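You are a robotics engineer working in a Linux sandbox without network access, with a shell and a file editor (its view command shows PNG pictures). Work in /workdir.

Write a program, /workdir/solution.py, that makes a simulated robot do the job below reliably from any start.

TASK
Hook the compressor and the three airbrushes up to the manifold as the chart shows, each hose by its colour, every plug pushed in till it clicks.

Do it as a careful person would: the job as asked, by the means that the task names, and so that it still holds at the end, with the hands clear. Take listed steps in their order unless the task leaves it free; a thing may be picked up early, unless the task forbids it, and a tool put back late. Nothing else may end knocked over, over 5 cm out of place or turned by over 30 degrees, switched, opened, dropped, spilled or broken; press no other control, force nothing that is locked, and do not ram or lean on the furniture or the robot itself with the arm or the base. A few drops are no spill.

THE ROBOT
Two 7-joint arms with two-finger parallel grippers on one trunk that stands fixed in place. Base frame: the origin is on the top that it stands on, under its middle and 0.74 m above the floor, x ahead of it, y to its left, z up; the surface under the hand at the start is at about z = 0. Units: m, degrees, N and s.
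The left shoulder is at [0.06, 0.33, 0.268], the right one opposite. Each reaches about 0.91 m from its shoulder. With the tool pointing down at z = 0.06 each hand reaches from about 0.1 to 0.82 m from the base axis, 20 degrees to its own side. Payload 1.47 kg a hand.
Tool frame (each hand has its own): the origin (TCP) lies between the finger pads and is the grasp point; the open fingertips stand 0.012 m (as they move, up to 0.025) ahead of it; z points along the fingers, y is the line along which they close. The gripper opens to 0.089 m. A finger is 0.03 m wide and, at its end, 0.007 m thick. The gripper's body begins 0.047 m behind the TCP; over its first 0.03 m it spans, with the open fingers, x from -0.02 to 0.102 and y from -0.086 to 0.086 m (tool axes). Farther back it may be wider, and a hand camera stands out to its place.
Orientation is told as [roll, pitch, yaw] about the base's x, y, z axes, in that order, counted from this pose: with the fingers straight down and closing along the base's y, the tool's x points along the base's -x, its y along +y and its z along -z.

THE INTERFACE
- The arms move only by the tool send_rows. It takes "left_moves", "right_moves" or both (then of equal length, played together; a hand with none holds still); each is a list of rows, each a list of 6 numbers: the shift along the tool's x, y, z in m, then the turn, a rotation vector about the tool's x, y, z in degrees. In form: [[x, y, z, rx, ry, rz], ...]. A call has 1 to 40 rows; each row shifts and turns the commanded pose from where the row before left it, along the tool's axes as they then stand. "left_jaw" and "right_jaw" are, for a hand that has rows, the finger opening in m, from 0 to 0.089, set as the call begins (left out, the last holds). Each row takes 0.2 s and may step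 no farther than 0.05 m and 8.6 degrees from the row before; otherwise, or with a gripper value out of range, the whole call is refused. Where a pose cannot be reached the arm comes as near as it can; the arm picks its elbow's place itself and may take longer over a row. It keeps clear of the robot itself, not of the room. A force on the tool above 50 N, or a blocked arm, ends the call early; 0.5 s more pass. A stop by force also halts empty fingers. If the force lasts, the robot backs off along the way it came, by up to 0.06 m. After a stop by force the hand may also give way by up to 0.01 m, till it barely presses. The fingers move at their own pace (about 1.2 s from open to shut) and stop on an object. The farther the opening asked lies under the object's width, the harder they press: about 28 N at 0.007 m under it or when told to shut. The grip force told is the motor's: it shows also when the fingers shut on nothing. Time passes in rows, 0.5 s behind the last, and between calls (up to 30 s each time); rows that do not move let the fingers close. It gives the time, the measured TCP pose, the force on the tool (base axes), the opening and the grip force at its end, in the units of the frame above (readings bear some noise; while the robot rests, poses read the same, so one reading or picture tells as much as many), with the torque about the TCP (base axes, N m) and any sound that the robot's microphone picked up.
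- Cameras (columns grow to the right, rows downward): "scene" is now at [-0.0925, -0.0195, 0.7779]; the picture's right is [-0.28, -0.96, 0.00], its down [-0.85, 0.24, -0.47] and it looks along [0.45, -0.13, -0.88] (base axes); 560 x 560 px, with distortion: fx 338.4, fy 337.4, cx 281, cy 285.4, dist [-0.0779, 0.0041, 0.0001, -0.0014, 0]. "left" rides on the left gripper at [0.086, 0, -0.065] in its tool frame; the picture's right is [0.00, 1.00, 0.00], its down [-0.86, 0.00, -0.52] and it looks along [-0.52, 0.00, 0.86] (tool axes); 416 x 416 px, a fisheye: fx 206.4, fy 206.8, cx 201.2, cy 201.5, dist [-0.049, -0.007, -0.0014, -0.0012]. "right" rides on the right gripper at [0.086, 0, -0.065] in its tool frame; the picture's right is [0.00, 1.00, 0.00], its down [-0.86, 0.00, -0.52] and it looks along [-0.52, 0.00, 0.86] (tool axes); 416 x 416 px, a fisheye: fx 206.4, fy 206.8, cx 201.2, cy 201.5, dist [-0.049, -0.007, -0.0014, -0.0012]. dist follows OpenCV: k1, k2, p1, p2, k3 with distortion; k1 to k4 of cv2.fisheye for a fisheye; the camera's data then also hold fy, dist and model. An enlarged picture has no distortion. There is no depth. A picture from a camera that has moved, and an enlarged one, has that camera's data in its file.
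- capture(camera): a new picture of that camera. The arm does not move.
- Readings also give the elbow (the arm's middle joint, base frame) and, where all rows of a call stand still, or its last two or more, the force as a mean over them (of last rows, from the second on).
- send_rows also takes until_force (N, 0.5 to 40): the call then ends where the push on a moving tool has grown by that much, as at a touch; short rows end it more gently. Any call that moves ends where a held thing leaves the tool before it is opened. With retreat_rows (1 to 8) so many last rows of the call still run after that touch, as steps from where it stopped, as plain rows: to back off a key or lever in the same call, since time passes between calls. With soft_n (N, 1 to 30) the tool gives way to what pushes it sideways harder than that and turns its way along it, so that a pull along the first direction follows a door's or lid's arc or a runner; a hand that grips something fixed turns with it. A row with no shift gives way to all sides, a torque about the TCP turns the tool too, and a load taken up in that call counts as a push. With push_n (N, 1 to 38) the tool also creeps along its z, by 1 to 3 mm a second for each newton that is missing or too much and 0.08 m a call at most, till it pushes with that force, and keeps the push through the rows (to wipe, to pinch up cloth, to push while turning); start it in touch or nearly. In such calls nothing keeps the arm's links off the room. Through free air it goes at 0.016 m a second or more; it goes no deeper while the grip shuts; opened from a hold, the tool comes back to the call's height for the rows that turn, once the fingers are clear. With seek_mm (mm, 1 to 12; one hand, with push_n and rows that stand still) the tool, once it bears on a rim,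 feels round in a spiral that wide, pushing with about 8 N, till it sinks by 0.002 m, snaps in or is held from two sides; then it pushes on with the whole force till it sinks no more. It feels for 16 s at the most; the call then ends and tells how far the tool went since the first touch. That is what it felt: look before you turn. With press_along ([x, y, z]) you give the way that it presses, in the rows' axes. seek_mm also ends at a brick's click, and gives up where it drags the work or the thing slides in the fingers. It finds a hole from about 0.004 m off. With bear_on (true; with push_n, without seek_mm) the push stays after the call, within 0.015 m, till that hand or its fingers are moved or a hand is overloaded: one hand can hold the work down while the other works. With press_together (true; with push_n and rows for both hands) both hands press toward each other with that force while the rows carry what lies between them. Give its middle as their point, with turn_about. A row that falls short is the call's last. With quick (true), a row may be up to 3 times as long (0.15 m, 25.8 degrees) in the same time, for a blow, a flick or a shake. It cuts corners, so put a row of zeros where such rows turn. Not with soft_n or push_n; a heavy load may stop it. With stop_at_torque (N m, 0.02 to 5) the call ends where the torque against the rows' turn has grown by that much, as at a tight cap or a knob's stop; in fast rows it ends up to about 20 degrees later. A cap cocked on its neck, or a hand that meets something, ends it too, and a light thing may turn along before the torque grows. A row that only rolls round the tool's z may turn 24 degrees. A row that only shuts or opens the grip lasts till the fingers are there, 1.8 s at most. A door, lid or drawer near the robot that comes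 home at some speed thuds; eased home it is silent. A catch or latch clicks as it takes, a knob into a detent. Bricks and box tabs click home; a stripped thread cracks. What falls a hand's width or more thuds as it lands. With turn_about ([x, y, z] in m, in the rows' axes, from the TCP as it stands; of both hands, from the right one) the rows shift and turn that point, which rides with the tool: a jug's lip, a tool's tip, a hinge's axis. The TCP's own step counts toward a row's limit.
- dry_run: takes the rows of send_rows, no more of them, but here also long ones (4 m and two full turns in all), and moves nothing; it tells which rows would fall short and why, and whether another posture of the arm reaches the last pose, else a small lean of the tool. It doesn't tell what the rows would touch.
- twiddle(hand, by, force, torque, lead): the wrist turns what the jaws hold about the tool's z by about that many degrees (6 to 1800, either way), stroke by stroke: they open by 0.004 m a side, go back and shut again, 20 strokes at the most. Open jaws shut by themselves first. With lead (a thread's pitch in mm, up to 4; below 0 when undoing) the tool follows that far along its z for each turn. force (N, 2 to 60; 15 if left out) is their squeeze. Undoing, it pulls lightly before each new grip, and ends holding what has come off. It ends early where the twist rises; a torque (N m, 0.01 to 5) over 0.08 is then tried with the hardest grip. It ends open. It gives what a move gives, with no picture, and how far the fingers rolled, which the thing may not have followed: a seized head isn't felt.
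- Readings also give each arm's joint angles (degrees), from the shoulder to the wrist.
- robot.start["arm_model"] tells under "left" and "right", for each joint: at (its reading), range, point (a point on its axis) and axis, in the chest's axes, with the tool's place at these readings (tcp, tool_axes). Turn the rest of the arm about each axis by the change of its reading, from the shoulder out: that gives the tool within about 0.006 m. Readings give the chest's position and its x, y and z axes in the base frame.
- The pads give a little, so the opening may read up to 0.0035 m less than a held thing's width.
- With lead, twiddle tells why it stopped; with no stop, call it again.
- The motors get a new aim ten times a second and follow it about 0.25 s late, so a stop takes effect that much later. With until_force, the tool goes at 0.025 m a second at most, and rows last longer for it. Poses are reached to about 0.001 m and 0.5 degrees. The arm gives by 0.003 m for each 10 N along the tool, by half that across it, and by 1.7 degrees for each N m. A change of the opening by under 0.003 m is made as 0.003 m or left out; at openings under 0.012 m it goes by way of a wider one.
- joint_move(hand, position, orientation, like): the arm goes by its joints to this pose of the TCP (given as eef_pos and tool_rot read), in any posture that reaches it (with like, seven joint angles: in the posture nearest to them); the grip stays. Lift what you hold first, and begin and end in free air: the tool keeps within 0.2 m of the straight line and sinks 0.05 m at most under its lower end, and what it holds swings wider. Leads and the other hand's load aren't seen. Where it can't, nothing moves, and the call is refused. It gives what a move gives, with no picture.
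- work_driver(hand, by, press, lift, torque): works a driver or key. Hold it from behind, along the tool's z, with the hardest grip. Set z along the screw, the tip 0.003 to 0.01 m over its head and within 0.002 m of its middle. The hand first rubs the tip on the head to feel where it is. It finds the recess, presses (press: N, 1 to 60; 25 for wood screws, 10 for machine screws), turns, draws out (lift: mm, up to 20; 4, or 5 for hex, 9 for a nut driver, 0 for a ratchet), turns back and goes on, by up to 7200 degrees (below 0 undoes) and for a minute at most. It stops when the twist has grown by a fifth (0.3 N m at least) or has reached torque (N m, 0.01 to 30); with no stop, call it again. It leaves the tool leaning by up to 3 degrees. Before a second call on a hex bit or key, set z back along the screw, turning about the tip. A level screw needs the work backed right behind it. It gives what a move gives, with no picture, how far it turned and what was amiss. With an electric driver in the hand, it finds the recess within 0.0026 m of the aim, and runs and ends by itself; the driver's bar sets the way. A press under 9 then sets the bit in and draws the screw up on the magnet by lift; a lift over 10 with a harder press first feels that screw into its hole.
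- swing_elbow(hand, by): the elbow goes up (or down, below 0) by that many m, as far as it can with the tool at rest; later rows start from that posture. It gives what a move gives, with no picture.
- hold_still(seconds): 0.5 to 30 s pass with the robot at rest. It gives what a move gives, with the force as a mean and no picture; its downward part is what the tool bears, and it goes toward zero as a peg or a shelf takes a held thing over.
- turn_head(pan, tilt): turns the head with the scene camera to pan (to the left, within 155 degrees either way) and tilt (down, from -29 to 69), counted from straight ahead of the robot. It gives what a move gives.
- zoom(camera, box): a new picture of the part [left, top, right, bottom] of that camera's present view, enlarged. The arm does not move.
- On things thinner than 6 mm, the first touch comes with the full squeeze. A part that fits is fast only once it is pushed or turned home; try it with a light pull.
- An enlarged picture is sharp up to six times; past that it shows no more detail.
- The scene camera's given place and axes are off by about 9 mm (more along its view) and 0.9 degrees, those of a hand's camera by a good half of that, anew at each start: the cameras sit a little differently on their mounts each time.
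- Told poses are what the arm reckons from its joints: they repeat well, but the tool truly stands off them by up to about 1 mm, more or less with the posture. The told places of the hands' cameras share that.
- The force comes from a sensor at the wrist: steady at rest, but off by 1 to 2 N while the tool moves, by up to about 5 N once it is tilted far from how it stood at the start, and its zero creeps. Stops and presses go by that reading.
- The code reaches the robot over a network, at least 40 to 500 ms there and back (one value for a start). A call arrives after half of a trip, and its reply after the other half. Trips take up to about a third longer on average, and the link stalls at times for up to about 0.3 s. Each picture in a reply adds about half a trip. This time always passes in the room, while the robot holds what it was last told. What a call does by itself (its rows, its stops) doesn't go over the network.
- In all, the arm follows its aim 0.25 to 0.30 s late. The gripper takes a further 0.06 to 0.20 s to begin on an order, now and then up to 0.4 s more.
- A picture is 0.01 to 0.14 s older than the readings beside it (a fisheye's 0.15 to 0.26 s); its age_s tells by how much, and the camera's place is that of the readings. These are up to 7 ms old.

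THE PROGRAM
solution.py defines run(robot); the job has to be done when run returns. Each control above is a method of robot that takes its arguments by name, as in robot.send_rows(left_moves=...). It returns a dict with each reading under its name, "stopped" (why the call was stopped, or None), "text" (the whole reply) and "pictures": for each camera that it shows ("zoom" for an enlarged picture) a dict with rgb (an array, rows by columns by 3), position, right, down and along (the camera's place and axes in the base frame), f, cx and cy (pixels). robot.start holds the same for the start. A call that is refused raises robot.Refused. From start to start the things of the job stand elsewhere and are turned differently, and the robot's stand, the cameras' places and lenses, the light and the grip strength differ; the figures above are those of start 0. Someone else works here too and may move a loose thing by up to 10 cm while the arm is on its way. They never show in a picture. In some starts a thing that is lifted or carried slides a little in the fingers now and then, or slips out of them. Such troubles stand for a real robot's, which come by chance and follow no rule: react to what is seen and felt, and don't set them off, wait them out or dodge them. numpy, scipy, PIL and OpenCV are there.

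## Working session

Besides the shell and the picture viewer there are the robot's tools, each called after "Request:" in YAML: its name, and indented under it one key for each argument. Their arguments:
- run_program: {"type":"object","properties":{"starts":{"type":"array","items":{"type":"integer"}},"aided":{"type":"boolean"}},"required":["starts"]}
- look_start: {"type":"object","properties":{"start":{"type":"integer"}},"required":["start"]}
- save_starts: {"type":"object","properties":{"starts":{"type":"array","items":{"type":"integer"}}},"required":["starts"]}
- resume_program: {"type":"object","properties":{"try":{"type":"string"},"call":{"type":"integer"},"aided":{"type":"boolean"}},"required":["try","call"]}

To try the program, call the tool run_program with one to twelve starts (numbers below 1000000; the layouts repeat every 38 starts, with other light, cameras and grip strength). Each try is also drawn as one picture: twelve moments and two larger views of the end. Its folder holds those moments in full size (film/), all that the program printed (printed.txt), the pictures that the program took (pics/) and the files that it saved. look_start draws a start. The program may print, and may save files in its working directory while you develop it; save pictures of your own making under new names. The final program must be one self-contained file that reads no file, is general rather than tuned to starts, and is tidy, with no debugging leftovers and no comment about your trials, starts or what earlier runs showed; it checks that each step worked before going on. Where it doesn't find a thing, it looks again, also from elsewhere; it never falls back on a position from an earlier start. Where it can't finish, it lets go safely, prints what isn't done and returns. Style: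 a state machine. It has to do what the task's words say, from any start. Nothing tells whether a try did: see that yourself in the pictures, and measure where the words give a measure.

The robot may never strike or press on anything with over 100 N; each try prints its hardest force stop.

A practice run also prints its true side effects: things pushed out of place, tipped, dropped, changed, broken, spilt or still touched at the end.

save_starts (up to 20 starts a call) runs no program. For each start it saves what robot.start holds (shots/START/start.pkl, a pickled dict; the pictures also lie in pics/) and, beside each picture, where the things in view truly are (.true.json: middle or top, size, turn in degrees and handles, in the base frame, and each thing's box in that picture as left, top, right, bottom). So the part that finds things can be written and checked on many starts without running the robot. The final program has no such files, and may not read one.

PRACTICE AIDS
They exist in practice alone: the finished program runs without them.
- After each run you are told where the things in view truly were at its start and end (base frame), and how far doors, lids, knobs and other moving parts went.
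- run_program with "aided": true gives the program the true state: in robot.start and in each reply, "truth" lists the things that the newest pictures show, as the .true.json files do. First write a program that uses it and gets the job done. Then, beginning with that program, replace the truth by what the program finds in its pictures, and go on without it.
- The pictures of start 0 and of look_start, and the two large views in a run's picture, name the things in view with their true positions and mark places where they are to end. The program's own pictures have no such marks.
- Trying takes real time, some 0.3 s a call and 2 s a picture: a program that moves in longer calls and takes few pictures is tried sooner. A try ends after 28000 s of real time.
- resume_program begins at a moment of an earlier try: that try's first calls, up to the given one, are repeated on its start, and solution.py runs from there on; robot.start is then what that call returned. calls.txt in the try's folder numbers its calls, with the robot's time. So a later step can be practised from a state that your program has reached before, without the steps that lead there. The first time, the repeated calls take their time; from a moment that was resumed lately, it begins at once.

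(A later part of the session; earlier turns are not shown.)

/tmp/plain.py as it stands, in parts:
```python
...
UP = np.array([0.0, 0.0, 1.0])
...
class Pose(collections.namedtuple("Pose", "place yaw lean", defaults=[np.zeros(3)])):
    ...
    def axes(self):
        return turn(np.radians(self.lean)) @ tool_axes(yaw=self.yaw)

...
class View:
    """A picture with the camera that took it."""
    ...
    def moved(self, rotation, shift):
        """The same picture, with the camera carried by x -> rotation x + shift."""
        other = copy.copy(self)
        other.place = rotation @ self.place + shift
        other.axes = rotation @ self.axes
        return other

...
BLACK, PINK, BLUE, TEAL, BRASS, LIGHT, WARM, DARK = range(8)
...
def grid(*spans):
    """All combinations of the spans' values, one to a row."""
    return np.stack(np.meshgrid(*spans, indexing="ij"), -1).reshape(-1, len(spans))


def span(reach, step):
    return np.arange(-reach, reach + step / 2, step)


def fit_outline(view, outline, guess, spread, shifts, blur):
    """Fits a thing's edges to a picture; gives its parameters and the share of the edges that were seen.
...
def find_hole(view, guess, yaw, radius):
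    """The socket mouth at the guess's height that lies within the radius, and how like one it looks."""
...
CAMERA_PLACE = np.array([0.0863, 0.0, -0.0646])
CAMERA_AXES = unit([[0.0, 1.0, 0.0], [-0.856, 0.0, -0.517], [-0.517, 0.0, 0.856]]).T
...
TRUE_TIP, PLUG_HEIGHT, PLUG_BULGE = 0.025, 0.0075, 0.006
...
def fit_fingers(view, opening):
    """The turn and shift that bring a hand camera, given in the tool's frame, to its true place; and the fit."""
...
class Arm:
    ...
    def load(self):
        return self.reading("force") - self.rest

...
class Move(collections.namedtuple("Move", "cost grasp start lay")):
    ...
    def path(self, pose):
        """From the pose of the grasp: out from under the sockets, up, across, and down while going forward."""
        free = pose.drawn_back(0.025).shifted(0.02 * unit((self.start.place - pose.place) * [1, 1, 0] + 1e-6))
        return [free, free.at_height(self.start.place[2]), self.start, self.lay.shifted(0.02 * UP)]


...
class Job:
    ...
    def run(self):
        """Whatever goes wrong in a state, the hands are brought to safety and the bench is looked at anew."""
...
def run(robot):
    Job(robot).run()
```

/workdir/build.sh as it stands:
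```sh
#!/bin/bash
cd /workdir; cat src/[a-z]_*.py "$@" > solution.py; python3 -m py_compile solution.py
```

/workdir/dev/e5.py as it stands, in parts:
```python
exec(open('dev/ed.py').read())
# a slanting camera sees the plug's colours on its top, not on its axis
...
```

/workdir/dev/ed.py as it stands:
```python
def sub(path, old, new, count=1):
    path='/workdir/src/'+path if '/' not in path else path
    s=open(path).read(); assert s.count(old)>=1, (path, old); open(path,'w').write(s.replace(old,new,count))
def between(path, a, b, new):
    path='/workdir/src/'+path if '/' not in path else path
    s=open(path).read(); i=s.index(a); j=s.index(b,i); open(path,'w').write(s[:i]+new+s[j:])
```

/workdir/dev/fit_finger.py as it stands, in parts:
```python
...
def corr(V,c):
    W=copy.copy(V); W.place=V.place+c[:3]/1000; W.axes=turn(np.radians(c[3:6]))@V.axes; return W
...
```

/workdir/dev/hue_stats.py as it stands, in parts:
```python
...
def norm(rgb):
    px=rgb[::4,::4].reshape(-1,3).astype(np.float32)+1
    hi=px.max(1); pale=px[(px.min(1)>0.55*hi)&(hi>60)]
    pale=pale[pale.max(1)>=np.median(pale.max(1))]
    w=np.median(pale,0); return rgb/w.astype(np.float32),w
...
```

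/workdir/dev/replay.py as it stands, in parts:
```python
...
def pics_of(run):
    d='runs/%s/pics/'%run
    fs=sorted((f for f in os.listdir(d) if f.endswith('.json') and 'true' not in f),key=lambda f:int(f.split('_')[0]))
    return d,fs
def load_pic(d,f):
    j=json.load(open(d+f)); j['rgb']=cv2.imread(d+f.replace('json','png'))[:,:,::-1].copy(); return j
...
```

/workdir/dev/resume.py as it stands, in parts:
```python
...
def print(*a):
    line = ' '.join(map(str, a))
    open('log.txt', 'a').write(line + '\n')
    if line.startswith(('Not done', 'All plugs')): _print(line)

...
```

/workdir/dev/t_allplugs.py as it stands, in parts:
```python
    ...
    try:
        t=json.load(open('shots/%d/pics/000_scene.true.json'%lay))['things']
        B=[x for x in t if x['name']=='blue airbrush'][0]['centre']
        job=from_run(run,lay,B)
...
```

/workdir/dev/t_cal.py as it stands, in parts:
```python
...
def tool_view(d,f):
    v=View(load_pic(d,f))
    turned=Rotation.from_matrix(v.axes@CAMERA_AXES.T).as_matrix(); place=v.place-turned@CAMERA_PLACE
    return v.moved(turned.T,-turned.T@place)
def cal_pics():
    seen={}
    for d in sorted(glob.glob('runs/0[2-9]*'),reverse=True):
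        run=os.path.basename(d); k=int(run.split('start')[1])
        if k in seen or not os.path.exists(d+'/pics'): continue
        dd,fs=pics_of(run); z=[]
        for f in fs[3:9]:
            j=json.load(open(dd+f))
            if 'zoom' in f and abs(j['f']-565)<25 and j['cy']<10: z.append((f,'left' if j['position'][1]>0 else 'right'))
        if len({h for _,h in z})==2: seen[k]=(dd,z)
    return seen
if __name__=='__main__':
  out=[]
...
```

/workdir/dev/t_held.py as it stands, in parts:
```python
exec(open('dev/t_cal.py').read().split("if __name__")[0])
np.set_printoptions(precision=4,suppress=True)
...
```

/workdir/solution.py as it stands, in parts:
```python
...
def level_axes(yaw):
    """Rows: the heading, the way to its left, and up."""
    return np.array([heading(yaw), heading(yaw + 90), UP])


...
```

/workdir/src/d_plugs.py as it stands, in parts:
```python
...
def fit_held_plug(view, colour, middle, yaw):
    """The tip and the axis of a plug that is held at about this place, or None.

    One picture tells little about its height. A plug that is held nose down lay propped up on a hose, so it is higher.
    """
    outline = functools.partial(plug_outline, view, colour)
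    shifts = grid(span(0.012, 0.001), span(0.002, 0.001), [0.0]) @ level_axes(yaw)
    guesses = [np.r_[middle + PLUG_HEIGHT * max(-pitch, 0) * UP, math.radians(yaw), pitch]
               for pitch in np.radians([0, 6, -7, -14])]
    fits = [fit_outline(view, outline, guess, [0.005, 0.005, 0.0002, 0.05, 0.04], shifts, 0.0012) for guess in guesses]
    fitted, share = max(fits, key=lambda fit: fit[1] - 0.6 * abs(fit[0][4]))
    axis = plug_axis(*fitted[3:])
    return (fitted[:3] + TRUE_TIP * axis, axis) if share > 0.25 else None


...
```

View /workdir/v/b.png

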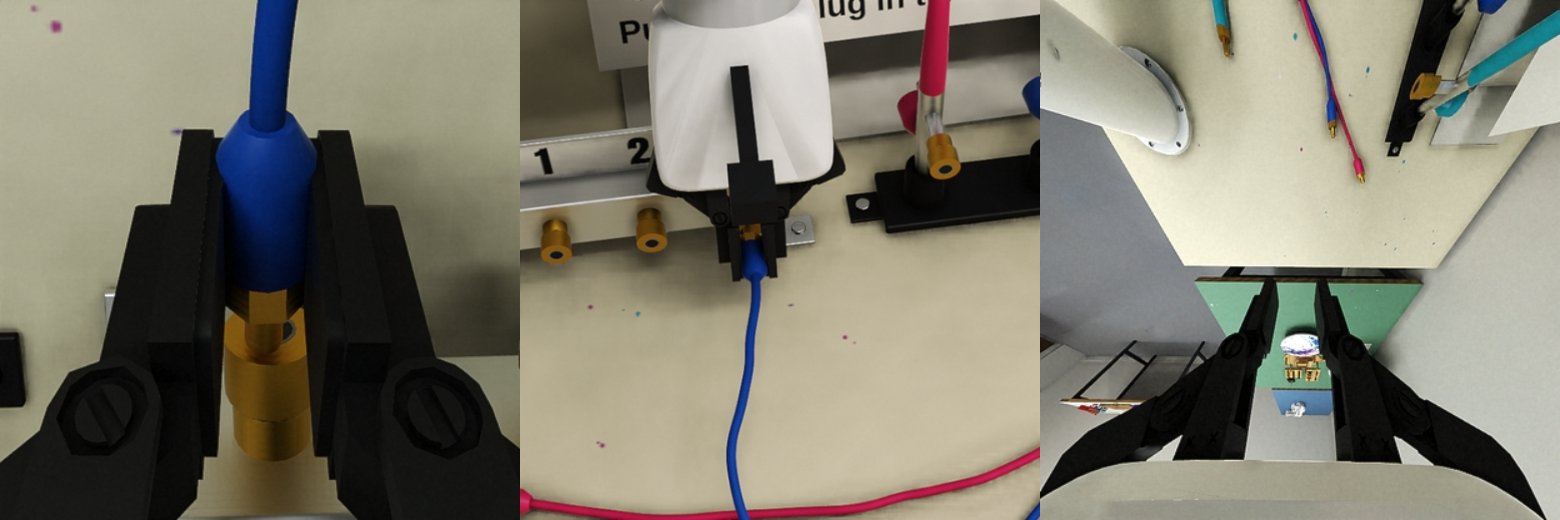

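```bash
cd /workdir && cat > dev/t_rise.py <<'EOF'
exec(open('dev/t_cal.py').read().split("if __name__")[0])
import pickle
RISES=(0,.002,.004,.006,.008); PITCHES=(0,6,-7,-14)
def one(run):
    k=int(run.split('start')[1]); lay=k%38; out=[]
    t=json.load(open('shots/%d/pics/000_scene.true.json'%lay))['things']
    B=[x for x in t if x['name']=='blue airbrush']
    if not B: return out
    B=B[0]['centre']; d,fs=pics_of(run); J={f:json.load(open(d+f)) for f in fs}; corr={}
    for f in fs[3:12]:
        j=J[f]
        if 'zoom' in f and .28<j['position'][2]<.31 and abs(j['position'][0]-.284)<.01:
            h='left' if j['position'][1]>0 else 'right'; r,s,sh=fit_fingers(tool_view(d,f),.03)
            if sh>.7: corr[h]=(r,s)
    if len(corr)<2: return out
    socks=[([B[0]-.043,B[1]+x,z],c,h) for x,z,c,h in ((.39,.055,BLACK,'right'),(.33,.055,TEAL,'left'),(.27,.055,PINK,'left'),(.21,.055,BLUE,'left'),(.085,.093,PINK,'right'),(0,.093,BLUE,'right'),(-.085,.093,TEAL,'right'))]
    last=-9
    for f in fs:
        j=J[f]; n=int(f.split('_')[0])
        if 'zoom' not in f or j['position'][2]>.22: continue
        v=View(j); turned=Rotation.from_matrix(v.axes@CAMERA_AXES.T).as_matrix(); place=v.place-turned@CAMERA_PLACE
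        for m,c,h in socks:
            pinch=place+turned@[0,0,.018]; m=np.array(m)
            if np.linalg.norm(pinch-(m-[.066,0,0]))<.012 and abs(turned[0,0]+1)<.1:
                first=n-last>4; last=n
                if not first: out[-1]['more']+=1; continue
                v=View(load_pic(d,f)); best=None
                for hh in corr:
                    w=v.moved(turned.T,-turned.T@place).moved(*corr[hh]).moved(turned,place); mo,lk=find_hole(w,m,0,.008)
                    e=abs(mo[1]-m[1])+abs(mo[0]-m[0])/2+.002*(hh!=h)
                    if best is None or e<best[0]: best=(e,w)
                w=best[1]; mid=np.array([m[0]-.055,pinch[1],m[2]]); shifts=grid(span(0.012, 0.001), span(0.002, 0.001), [0.0])
                res={}
                for rise in RISES:
                    for p in np.radians(PITCHES):
                        ft,sh=fit_outline(w,functools.partial(plug_outline,w,c),np.r_[mid+(rise+PLUG_HEIGHT*max(-p,0))*UP,0,p],[0.005,0.005,0.0002,0.05,0.04],shifts,.0012)
                        res[rise,round(np.degrees(p))]=(sh,ft[4],ft[2]-mid[2])
                out.append(dict(run=run,n=n,c=c,res=res,more=0,grip=(place[2]-m[2])/-turned[2,2]))
    return out
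runs=[os.path.basename(d) for d in sorted(glob.glob('runs/0[3-6]*')) if len(os.listdir(d+'/pics'))>250 and int(d.split('start')[1])%38<26]
with Pool(2) as p: out=sum(p.map(one,runs),[])
pickle.dump(out,open('dev/rise.pkl','wb')); print(len(runs),len(out))
EOF
time python3 dev/t_rise.py && python3 - <<'EOF'
import pickle,numpy as np
out=pickle.load(open('/workdir/dev/rise.pkl','rb'))
def best(o,rises): 
    return max(((sh-.6*abs(p),sh,np.degrees(p),z*1000,k) for k,(sh,p,z) in o['res'].items() if k[0] in rises))
g=[]
for o in out:
    a=best(o,(0,)); b=best(o,(.002,.004,.006,.008)); g.append((b[0]-a[0],o,a,b))
g.sort(key=lambda x:-x[0])
print('nominal share pct',np.percentile([x[2][1] for x in g],[1,5,25,50,75]).round(2),'gain pct',np.percentile([x[0] for x in g],[50,75,90,95,99]).round(2))
for d,o,a,b in g[:22]: print('%.2f'%d,o['run'],o['n'],o['c'],'leans',o['more'],'grip %.1f'%(o['grip']*1000),'| sh %.2f p %.0f z %.1f'%a[1:4],'| sh %.2f p %.0f z %.1f'%b[1:4])
print('with leans'); 
for d,o,a,b in g:
    if o['more']: print('%.2f'%d,o['run'],o['n'],o['c'],'leans',o['more'],'grip %.1f'%(o['grip']*1000),'| sh %.2f p %.0f z %.1f'%a[1:4],'| sh %.2f p %.0f z %.1f'%b[1:4])
EOF
```

```text
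54 365
nominal share pct [0.42 0.6  0.7  0.8  0.87] gain pct [-0.1  -0.03  0.04  0.08  0.2 ]
0.32 060_start3956 278 2 leans 0 grip 21.9 | sh 0.40 p 9 z 0.1 | sh 0.70 p 7 z 6.0
0.30 053_start51 726 3 leans 0 grip 18.9 | sh 0.57 p 0 z 0.0 | sh 0.87 p -1 z 4.0
0.25 053_start51 643 1 leans 0 grip 18.1 | sh 0.57 p 2 z 0.1 | sh 0.80 p 0 z 2.2
0.23 060_start3956 785 2 leans 0 grip 19.3 | sh 0.57 p 0 z 0.2 | sh 0.80 p -1 z 1.9
0.19 060_start3956 284 2 leans 0 grip 27.4 | sh 0.67 p -1 z 0.0 | sh 0.97 p -12 z 9.8
0.16 053_start51 685 2 leans 0 grip 18.9 | sh 0.60 p 0 z 0.0 | sh 0.77 p -1 z 3.9
0.14 031_start10 361 2 leans 0 grip 17.3 | sh 0.70 p 4 z -0.1 | sh 0.83 p 3 z 3.9
0.13 030_start8 195 2 leans 0 grip 17.8 | sh 0.60 p -0 z -0.1 | sh 0.73 p -0 z 4.0
0.13 042_start24 280 2 leans 0 grip 18.1 | sh 0.57 p -0 z -0.1 | sh 0.70 p -0 z 4.0
0.13 039_start9770 467 2 leans 1 grip 12.4 | sh 0.27 p 2 z 0.0 | sh 0.47 p 8 z 2.0
0.12 060_start8029 525 3 leans 0 grip 19.7 | sh 0.60 p 5 z 0.0 | sh 0.67 p 0 z 2.0
0.12 032_start7 604 3 leans 0 grip 19.8 | sh 0.80 p 4 z 0.2 | sh 0.90 p 3 z 1.9
0.11 060_start4502 427 3 leans 0 grip 18.0 | sh 0.67 p -1 z -0.1 | sh 0.77 p -0 z 2.0
0.10 033_start12 1985 1 leans 0 grip 16.2 | sh 0.33 p -8 z 0.9 | sh 0.43 p -8 z 8.9
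0.10 030_start18 178 2 leans 0 grip 18.0 | sh 0.63 p -1 z -0.1 | sh 0.73 p -1 z 2.0
0.10 042_start25 326 3 leans 0 grip 17.9 | sh 0.60 p 0 z -0.1 | sh 0.70 p 0 z 2.0
0.10 060_start380200 205 0 leans 0 grip 19.8 | sh 0.63 p 1 z -0.1 | sh 0.73 p 1 z 2.0
0.09 033_start12 2226 1 leans 1 grip 15.0 | sh 0.50 p -16 z 1.8 | sh 0.43 p 1 z 2.0
0.08 050_start25 250 0 leans 1 grip 19.3 | sh 0.73 p 7 z 0.1 | sh 0.80 p 6 z 1.8
0.08 038_start19 358 2 leans 0 grip 18.3 | sh 0.60 p 3 z -0.1 | sh 0.67 p 2 z 6.0
0.07 053_start50 674 2 leans 0 grip 17.9 | sh 0.60 p -1 z -0.1 | sh 0.67 p 0 z 2.0
0.07 039_start190131 424 2 leans 0 grip 18.1 | sh 0.70 p -1 z -0.1 | sh 0.77 p -1 z 2.0
with leans
0.13 039_start9770 467 2 leans 1 grip 12.4 | sh 0.27 p 2 z 0.0 | sh 0.47 p 8 z 2.0
0.09 033_start12 2226 1 leans 1 grip 15.0 | sh 0.50 p -16 z 1.8 | sh 0.43 p 1 z 2.0
0.08 050_start25 250 0 leans 1 grip 19.3 | sh 0.73 p 7 z 0.1 | sh 0.80 p 6 z 1.8
0.01 030_start8 76 0 leans 1 grip 19.0 | sh 0.70 p 5 z -0.0 | sh 0.67 p -1 z 6.0
0.00 031_start15 216 0 leans 1 grip 17.9 | sh 0.77 p 5 z -0.2 | sh 0.77 p 5 z 2.0
0.00 060_start139 211 0 leans 1 grip 17.8 | sh 0.57 p 1 z 0.0 | sh 0.57 p -1 z 6.0
-0.02 031_start15 78 0 leans 1 grip 18.3 | sh 0.73 p 5 z -0.2 | sh 0.67 p 0 z 4.0
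-0.07 030_start16 883 2 leans 1 grip 17.8 | sh 0.60 p -16 z 1.8 | sh 0.53 p -16 z 5.9
-0.07 033_start12 1826 1 leans 1 grip 14.7 | sh 0.47 p -12 z 0.9 | sh 0.37 p -9 z 8.9
-0.08 038_start9 361 2 leans 1 grip 18.2 | sh 0.70 p -9 z 1.0 | sh 0.63 p -10 z 2.8
-0.10 042_start21 119 0 leans 1 grip 18.4 | sh 0.83 p 5 z -0.2 | sh 0.73 p 5 z 2.0
-0.10 031_start8 211 0 leans 1 grip 19.1 | sh 0.80 p 4 z -0.0 | sh 0.70 p 4 z 1.9
-0.13 038_start12 429 1 leans 1 grip 18.5 | sh 0.93 p 6 z 0.1 | sh 0.80 p 5 z 1.9
-0.13 030_start18 229 3 leans 1 grip 18.2 | sh 0.93 p 5 z -0.1 | sh 0.80 p 4 z 2.0
-0.15 041_start53 378 3 leans 1 grip 17.7 | sh 0.97 p 6 z -0.2 | sh 0.77 p 1 z 4.0
-0.18 038_start0 347 2 leans 1 grip 19.9 | sh 0.93 p 5 z 0.1 | sh 0.70 p -0 z 6.0
-0.20 039_start9770 805 2 leans 1 grip 17.7 | sh 0.77 p -5 z -0.2 | sh 0.57 p -5 z 2.0
-0.22 032_start1 443 1 leans 1 grip 18.7 | sh 0.80 p -5 z -0.1 | sh 0.60 p -7 z 6.9
-0.22 033_start12 1911 1 leans 1 grip 19.5 | sh 0.63 p -12 z 1.0 | sh 0.43 p -14 z 9.9
real	3m37.011s
user	6m40.129s
sys	0m9.662s
```

```bash
cd /workdir && python3 - <<'EOF'
import pickle,numpy as np
out=pickle.load(open('/workdir/dev/rise.pkl','rb'))
def best(o,keys): return max(((sh-.6*abs(p),sh,np.degrees(p),z*1000,k) for k,(sh,p,z) in o['res'].items() if keys(k)))
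g=sorted(((best(o,lambda k:k[0]==.006 and k[1]>=0)[0]-best(o,lambda k:k[0]==0)[0],o['run'],o['n']) for o in out),reverse=True)
for x in g[:6]: print('%.2f'%x[0],*x[1:])
exec(open('dev/ed.py').read())
sub('src/d_plugs.py','''    One picture tells little about its height. A plug that is held nose down lay propped up on a hose, so it is higher.
    """
    outline = functools.partial(plug_outline, view, colour)
    shifts = grid(span(0.012, 0.001), span(0.002, 0.001), [0.0]) @ level_axes(yaw)
    guesses = [np.r_[middle + PLUG_HEIGHT * max(-pitch, 0) * UP, math.radians(yaw), pitch]
               for pitch in np.radians([0, 6, -7, -14])]
    fits = [fit_outline(view, outline, guess, [0.005, 0.005, 0.0002, 0.05, 0.04], shifts, 0.0012) for guess in guesses]
    fitted, share = max(fits, key=lambda fit: fit[1] - 0.6 * abs(fit[0][4]))
''','''    One picture tells little about its height. A plug that lay propped up on a hose is higher in the fingers:
    a little if it is held nose down, much if it lay right across, which is believed only if it fits far better.
    """
    outline = functools.partial(plug_outline, view, colour)
    shifts = grid(span(0.012, 0.001), span(0.002, 0.001), [0.0]) @ level_axes(yaw)
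    guesses = [np.r_[middle + rise * UP, np.radians([yaw, pitch])]
               for rise, pitch in ((0, 0), (0, 6), (0.0009, -7), (0.0018, -14), (0.006, 0), (0.006, 6))]
    fits = [fit_outline(view, outline, guess, [0.005, 0.005, 0.0002, 0.05, 0.04], shifts, 0.0012) for guess in guesses]
    fitted, share = max(fits, key=lambda fit: fit[1] - 0.6 * abs(fit[0][4]) - 0.2 * (fit[0][2] > middle[2] + 0.004))
''')
EOF
./build.sh; python3 dev/unused.py; awk 'length>120{print FILENAME": "FNR}' solution.py
```

```text
0.32 060_start3956 278
0.11 039_start9770 467
0.09 042_start24 280
0.09 033_start12 2226
0.08 038_start19 358
0.06 030_start8 195
unused: []
undefined: set()
```

```bash
cd /workdir && rm -rf old/src_v12; cp -r src old/src_v12; md5sum solution.py; tail -4 solution.py
```

```text
3bffa07abbbeba245d321578cbc1bd4e  solution.py


def run(robot):
    Job(robot).run()
```

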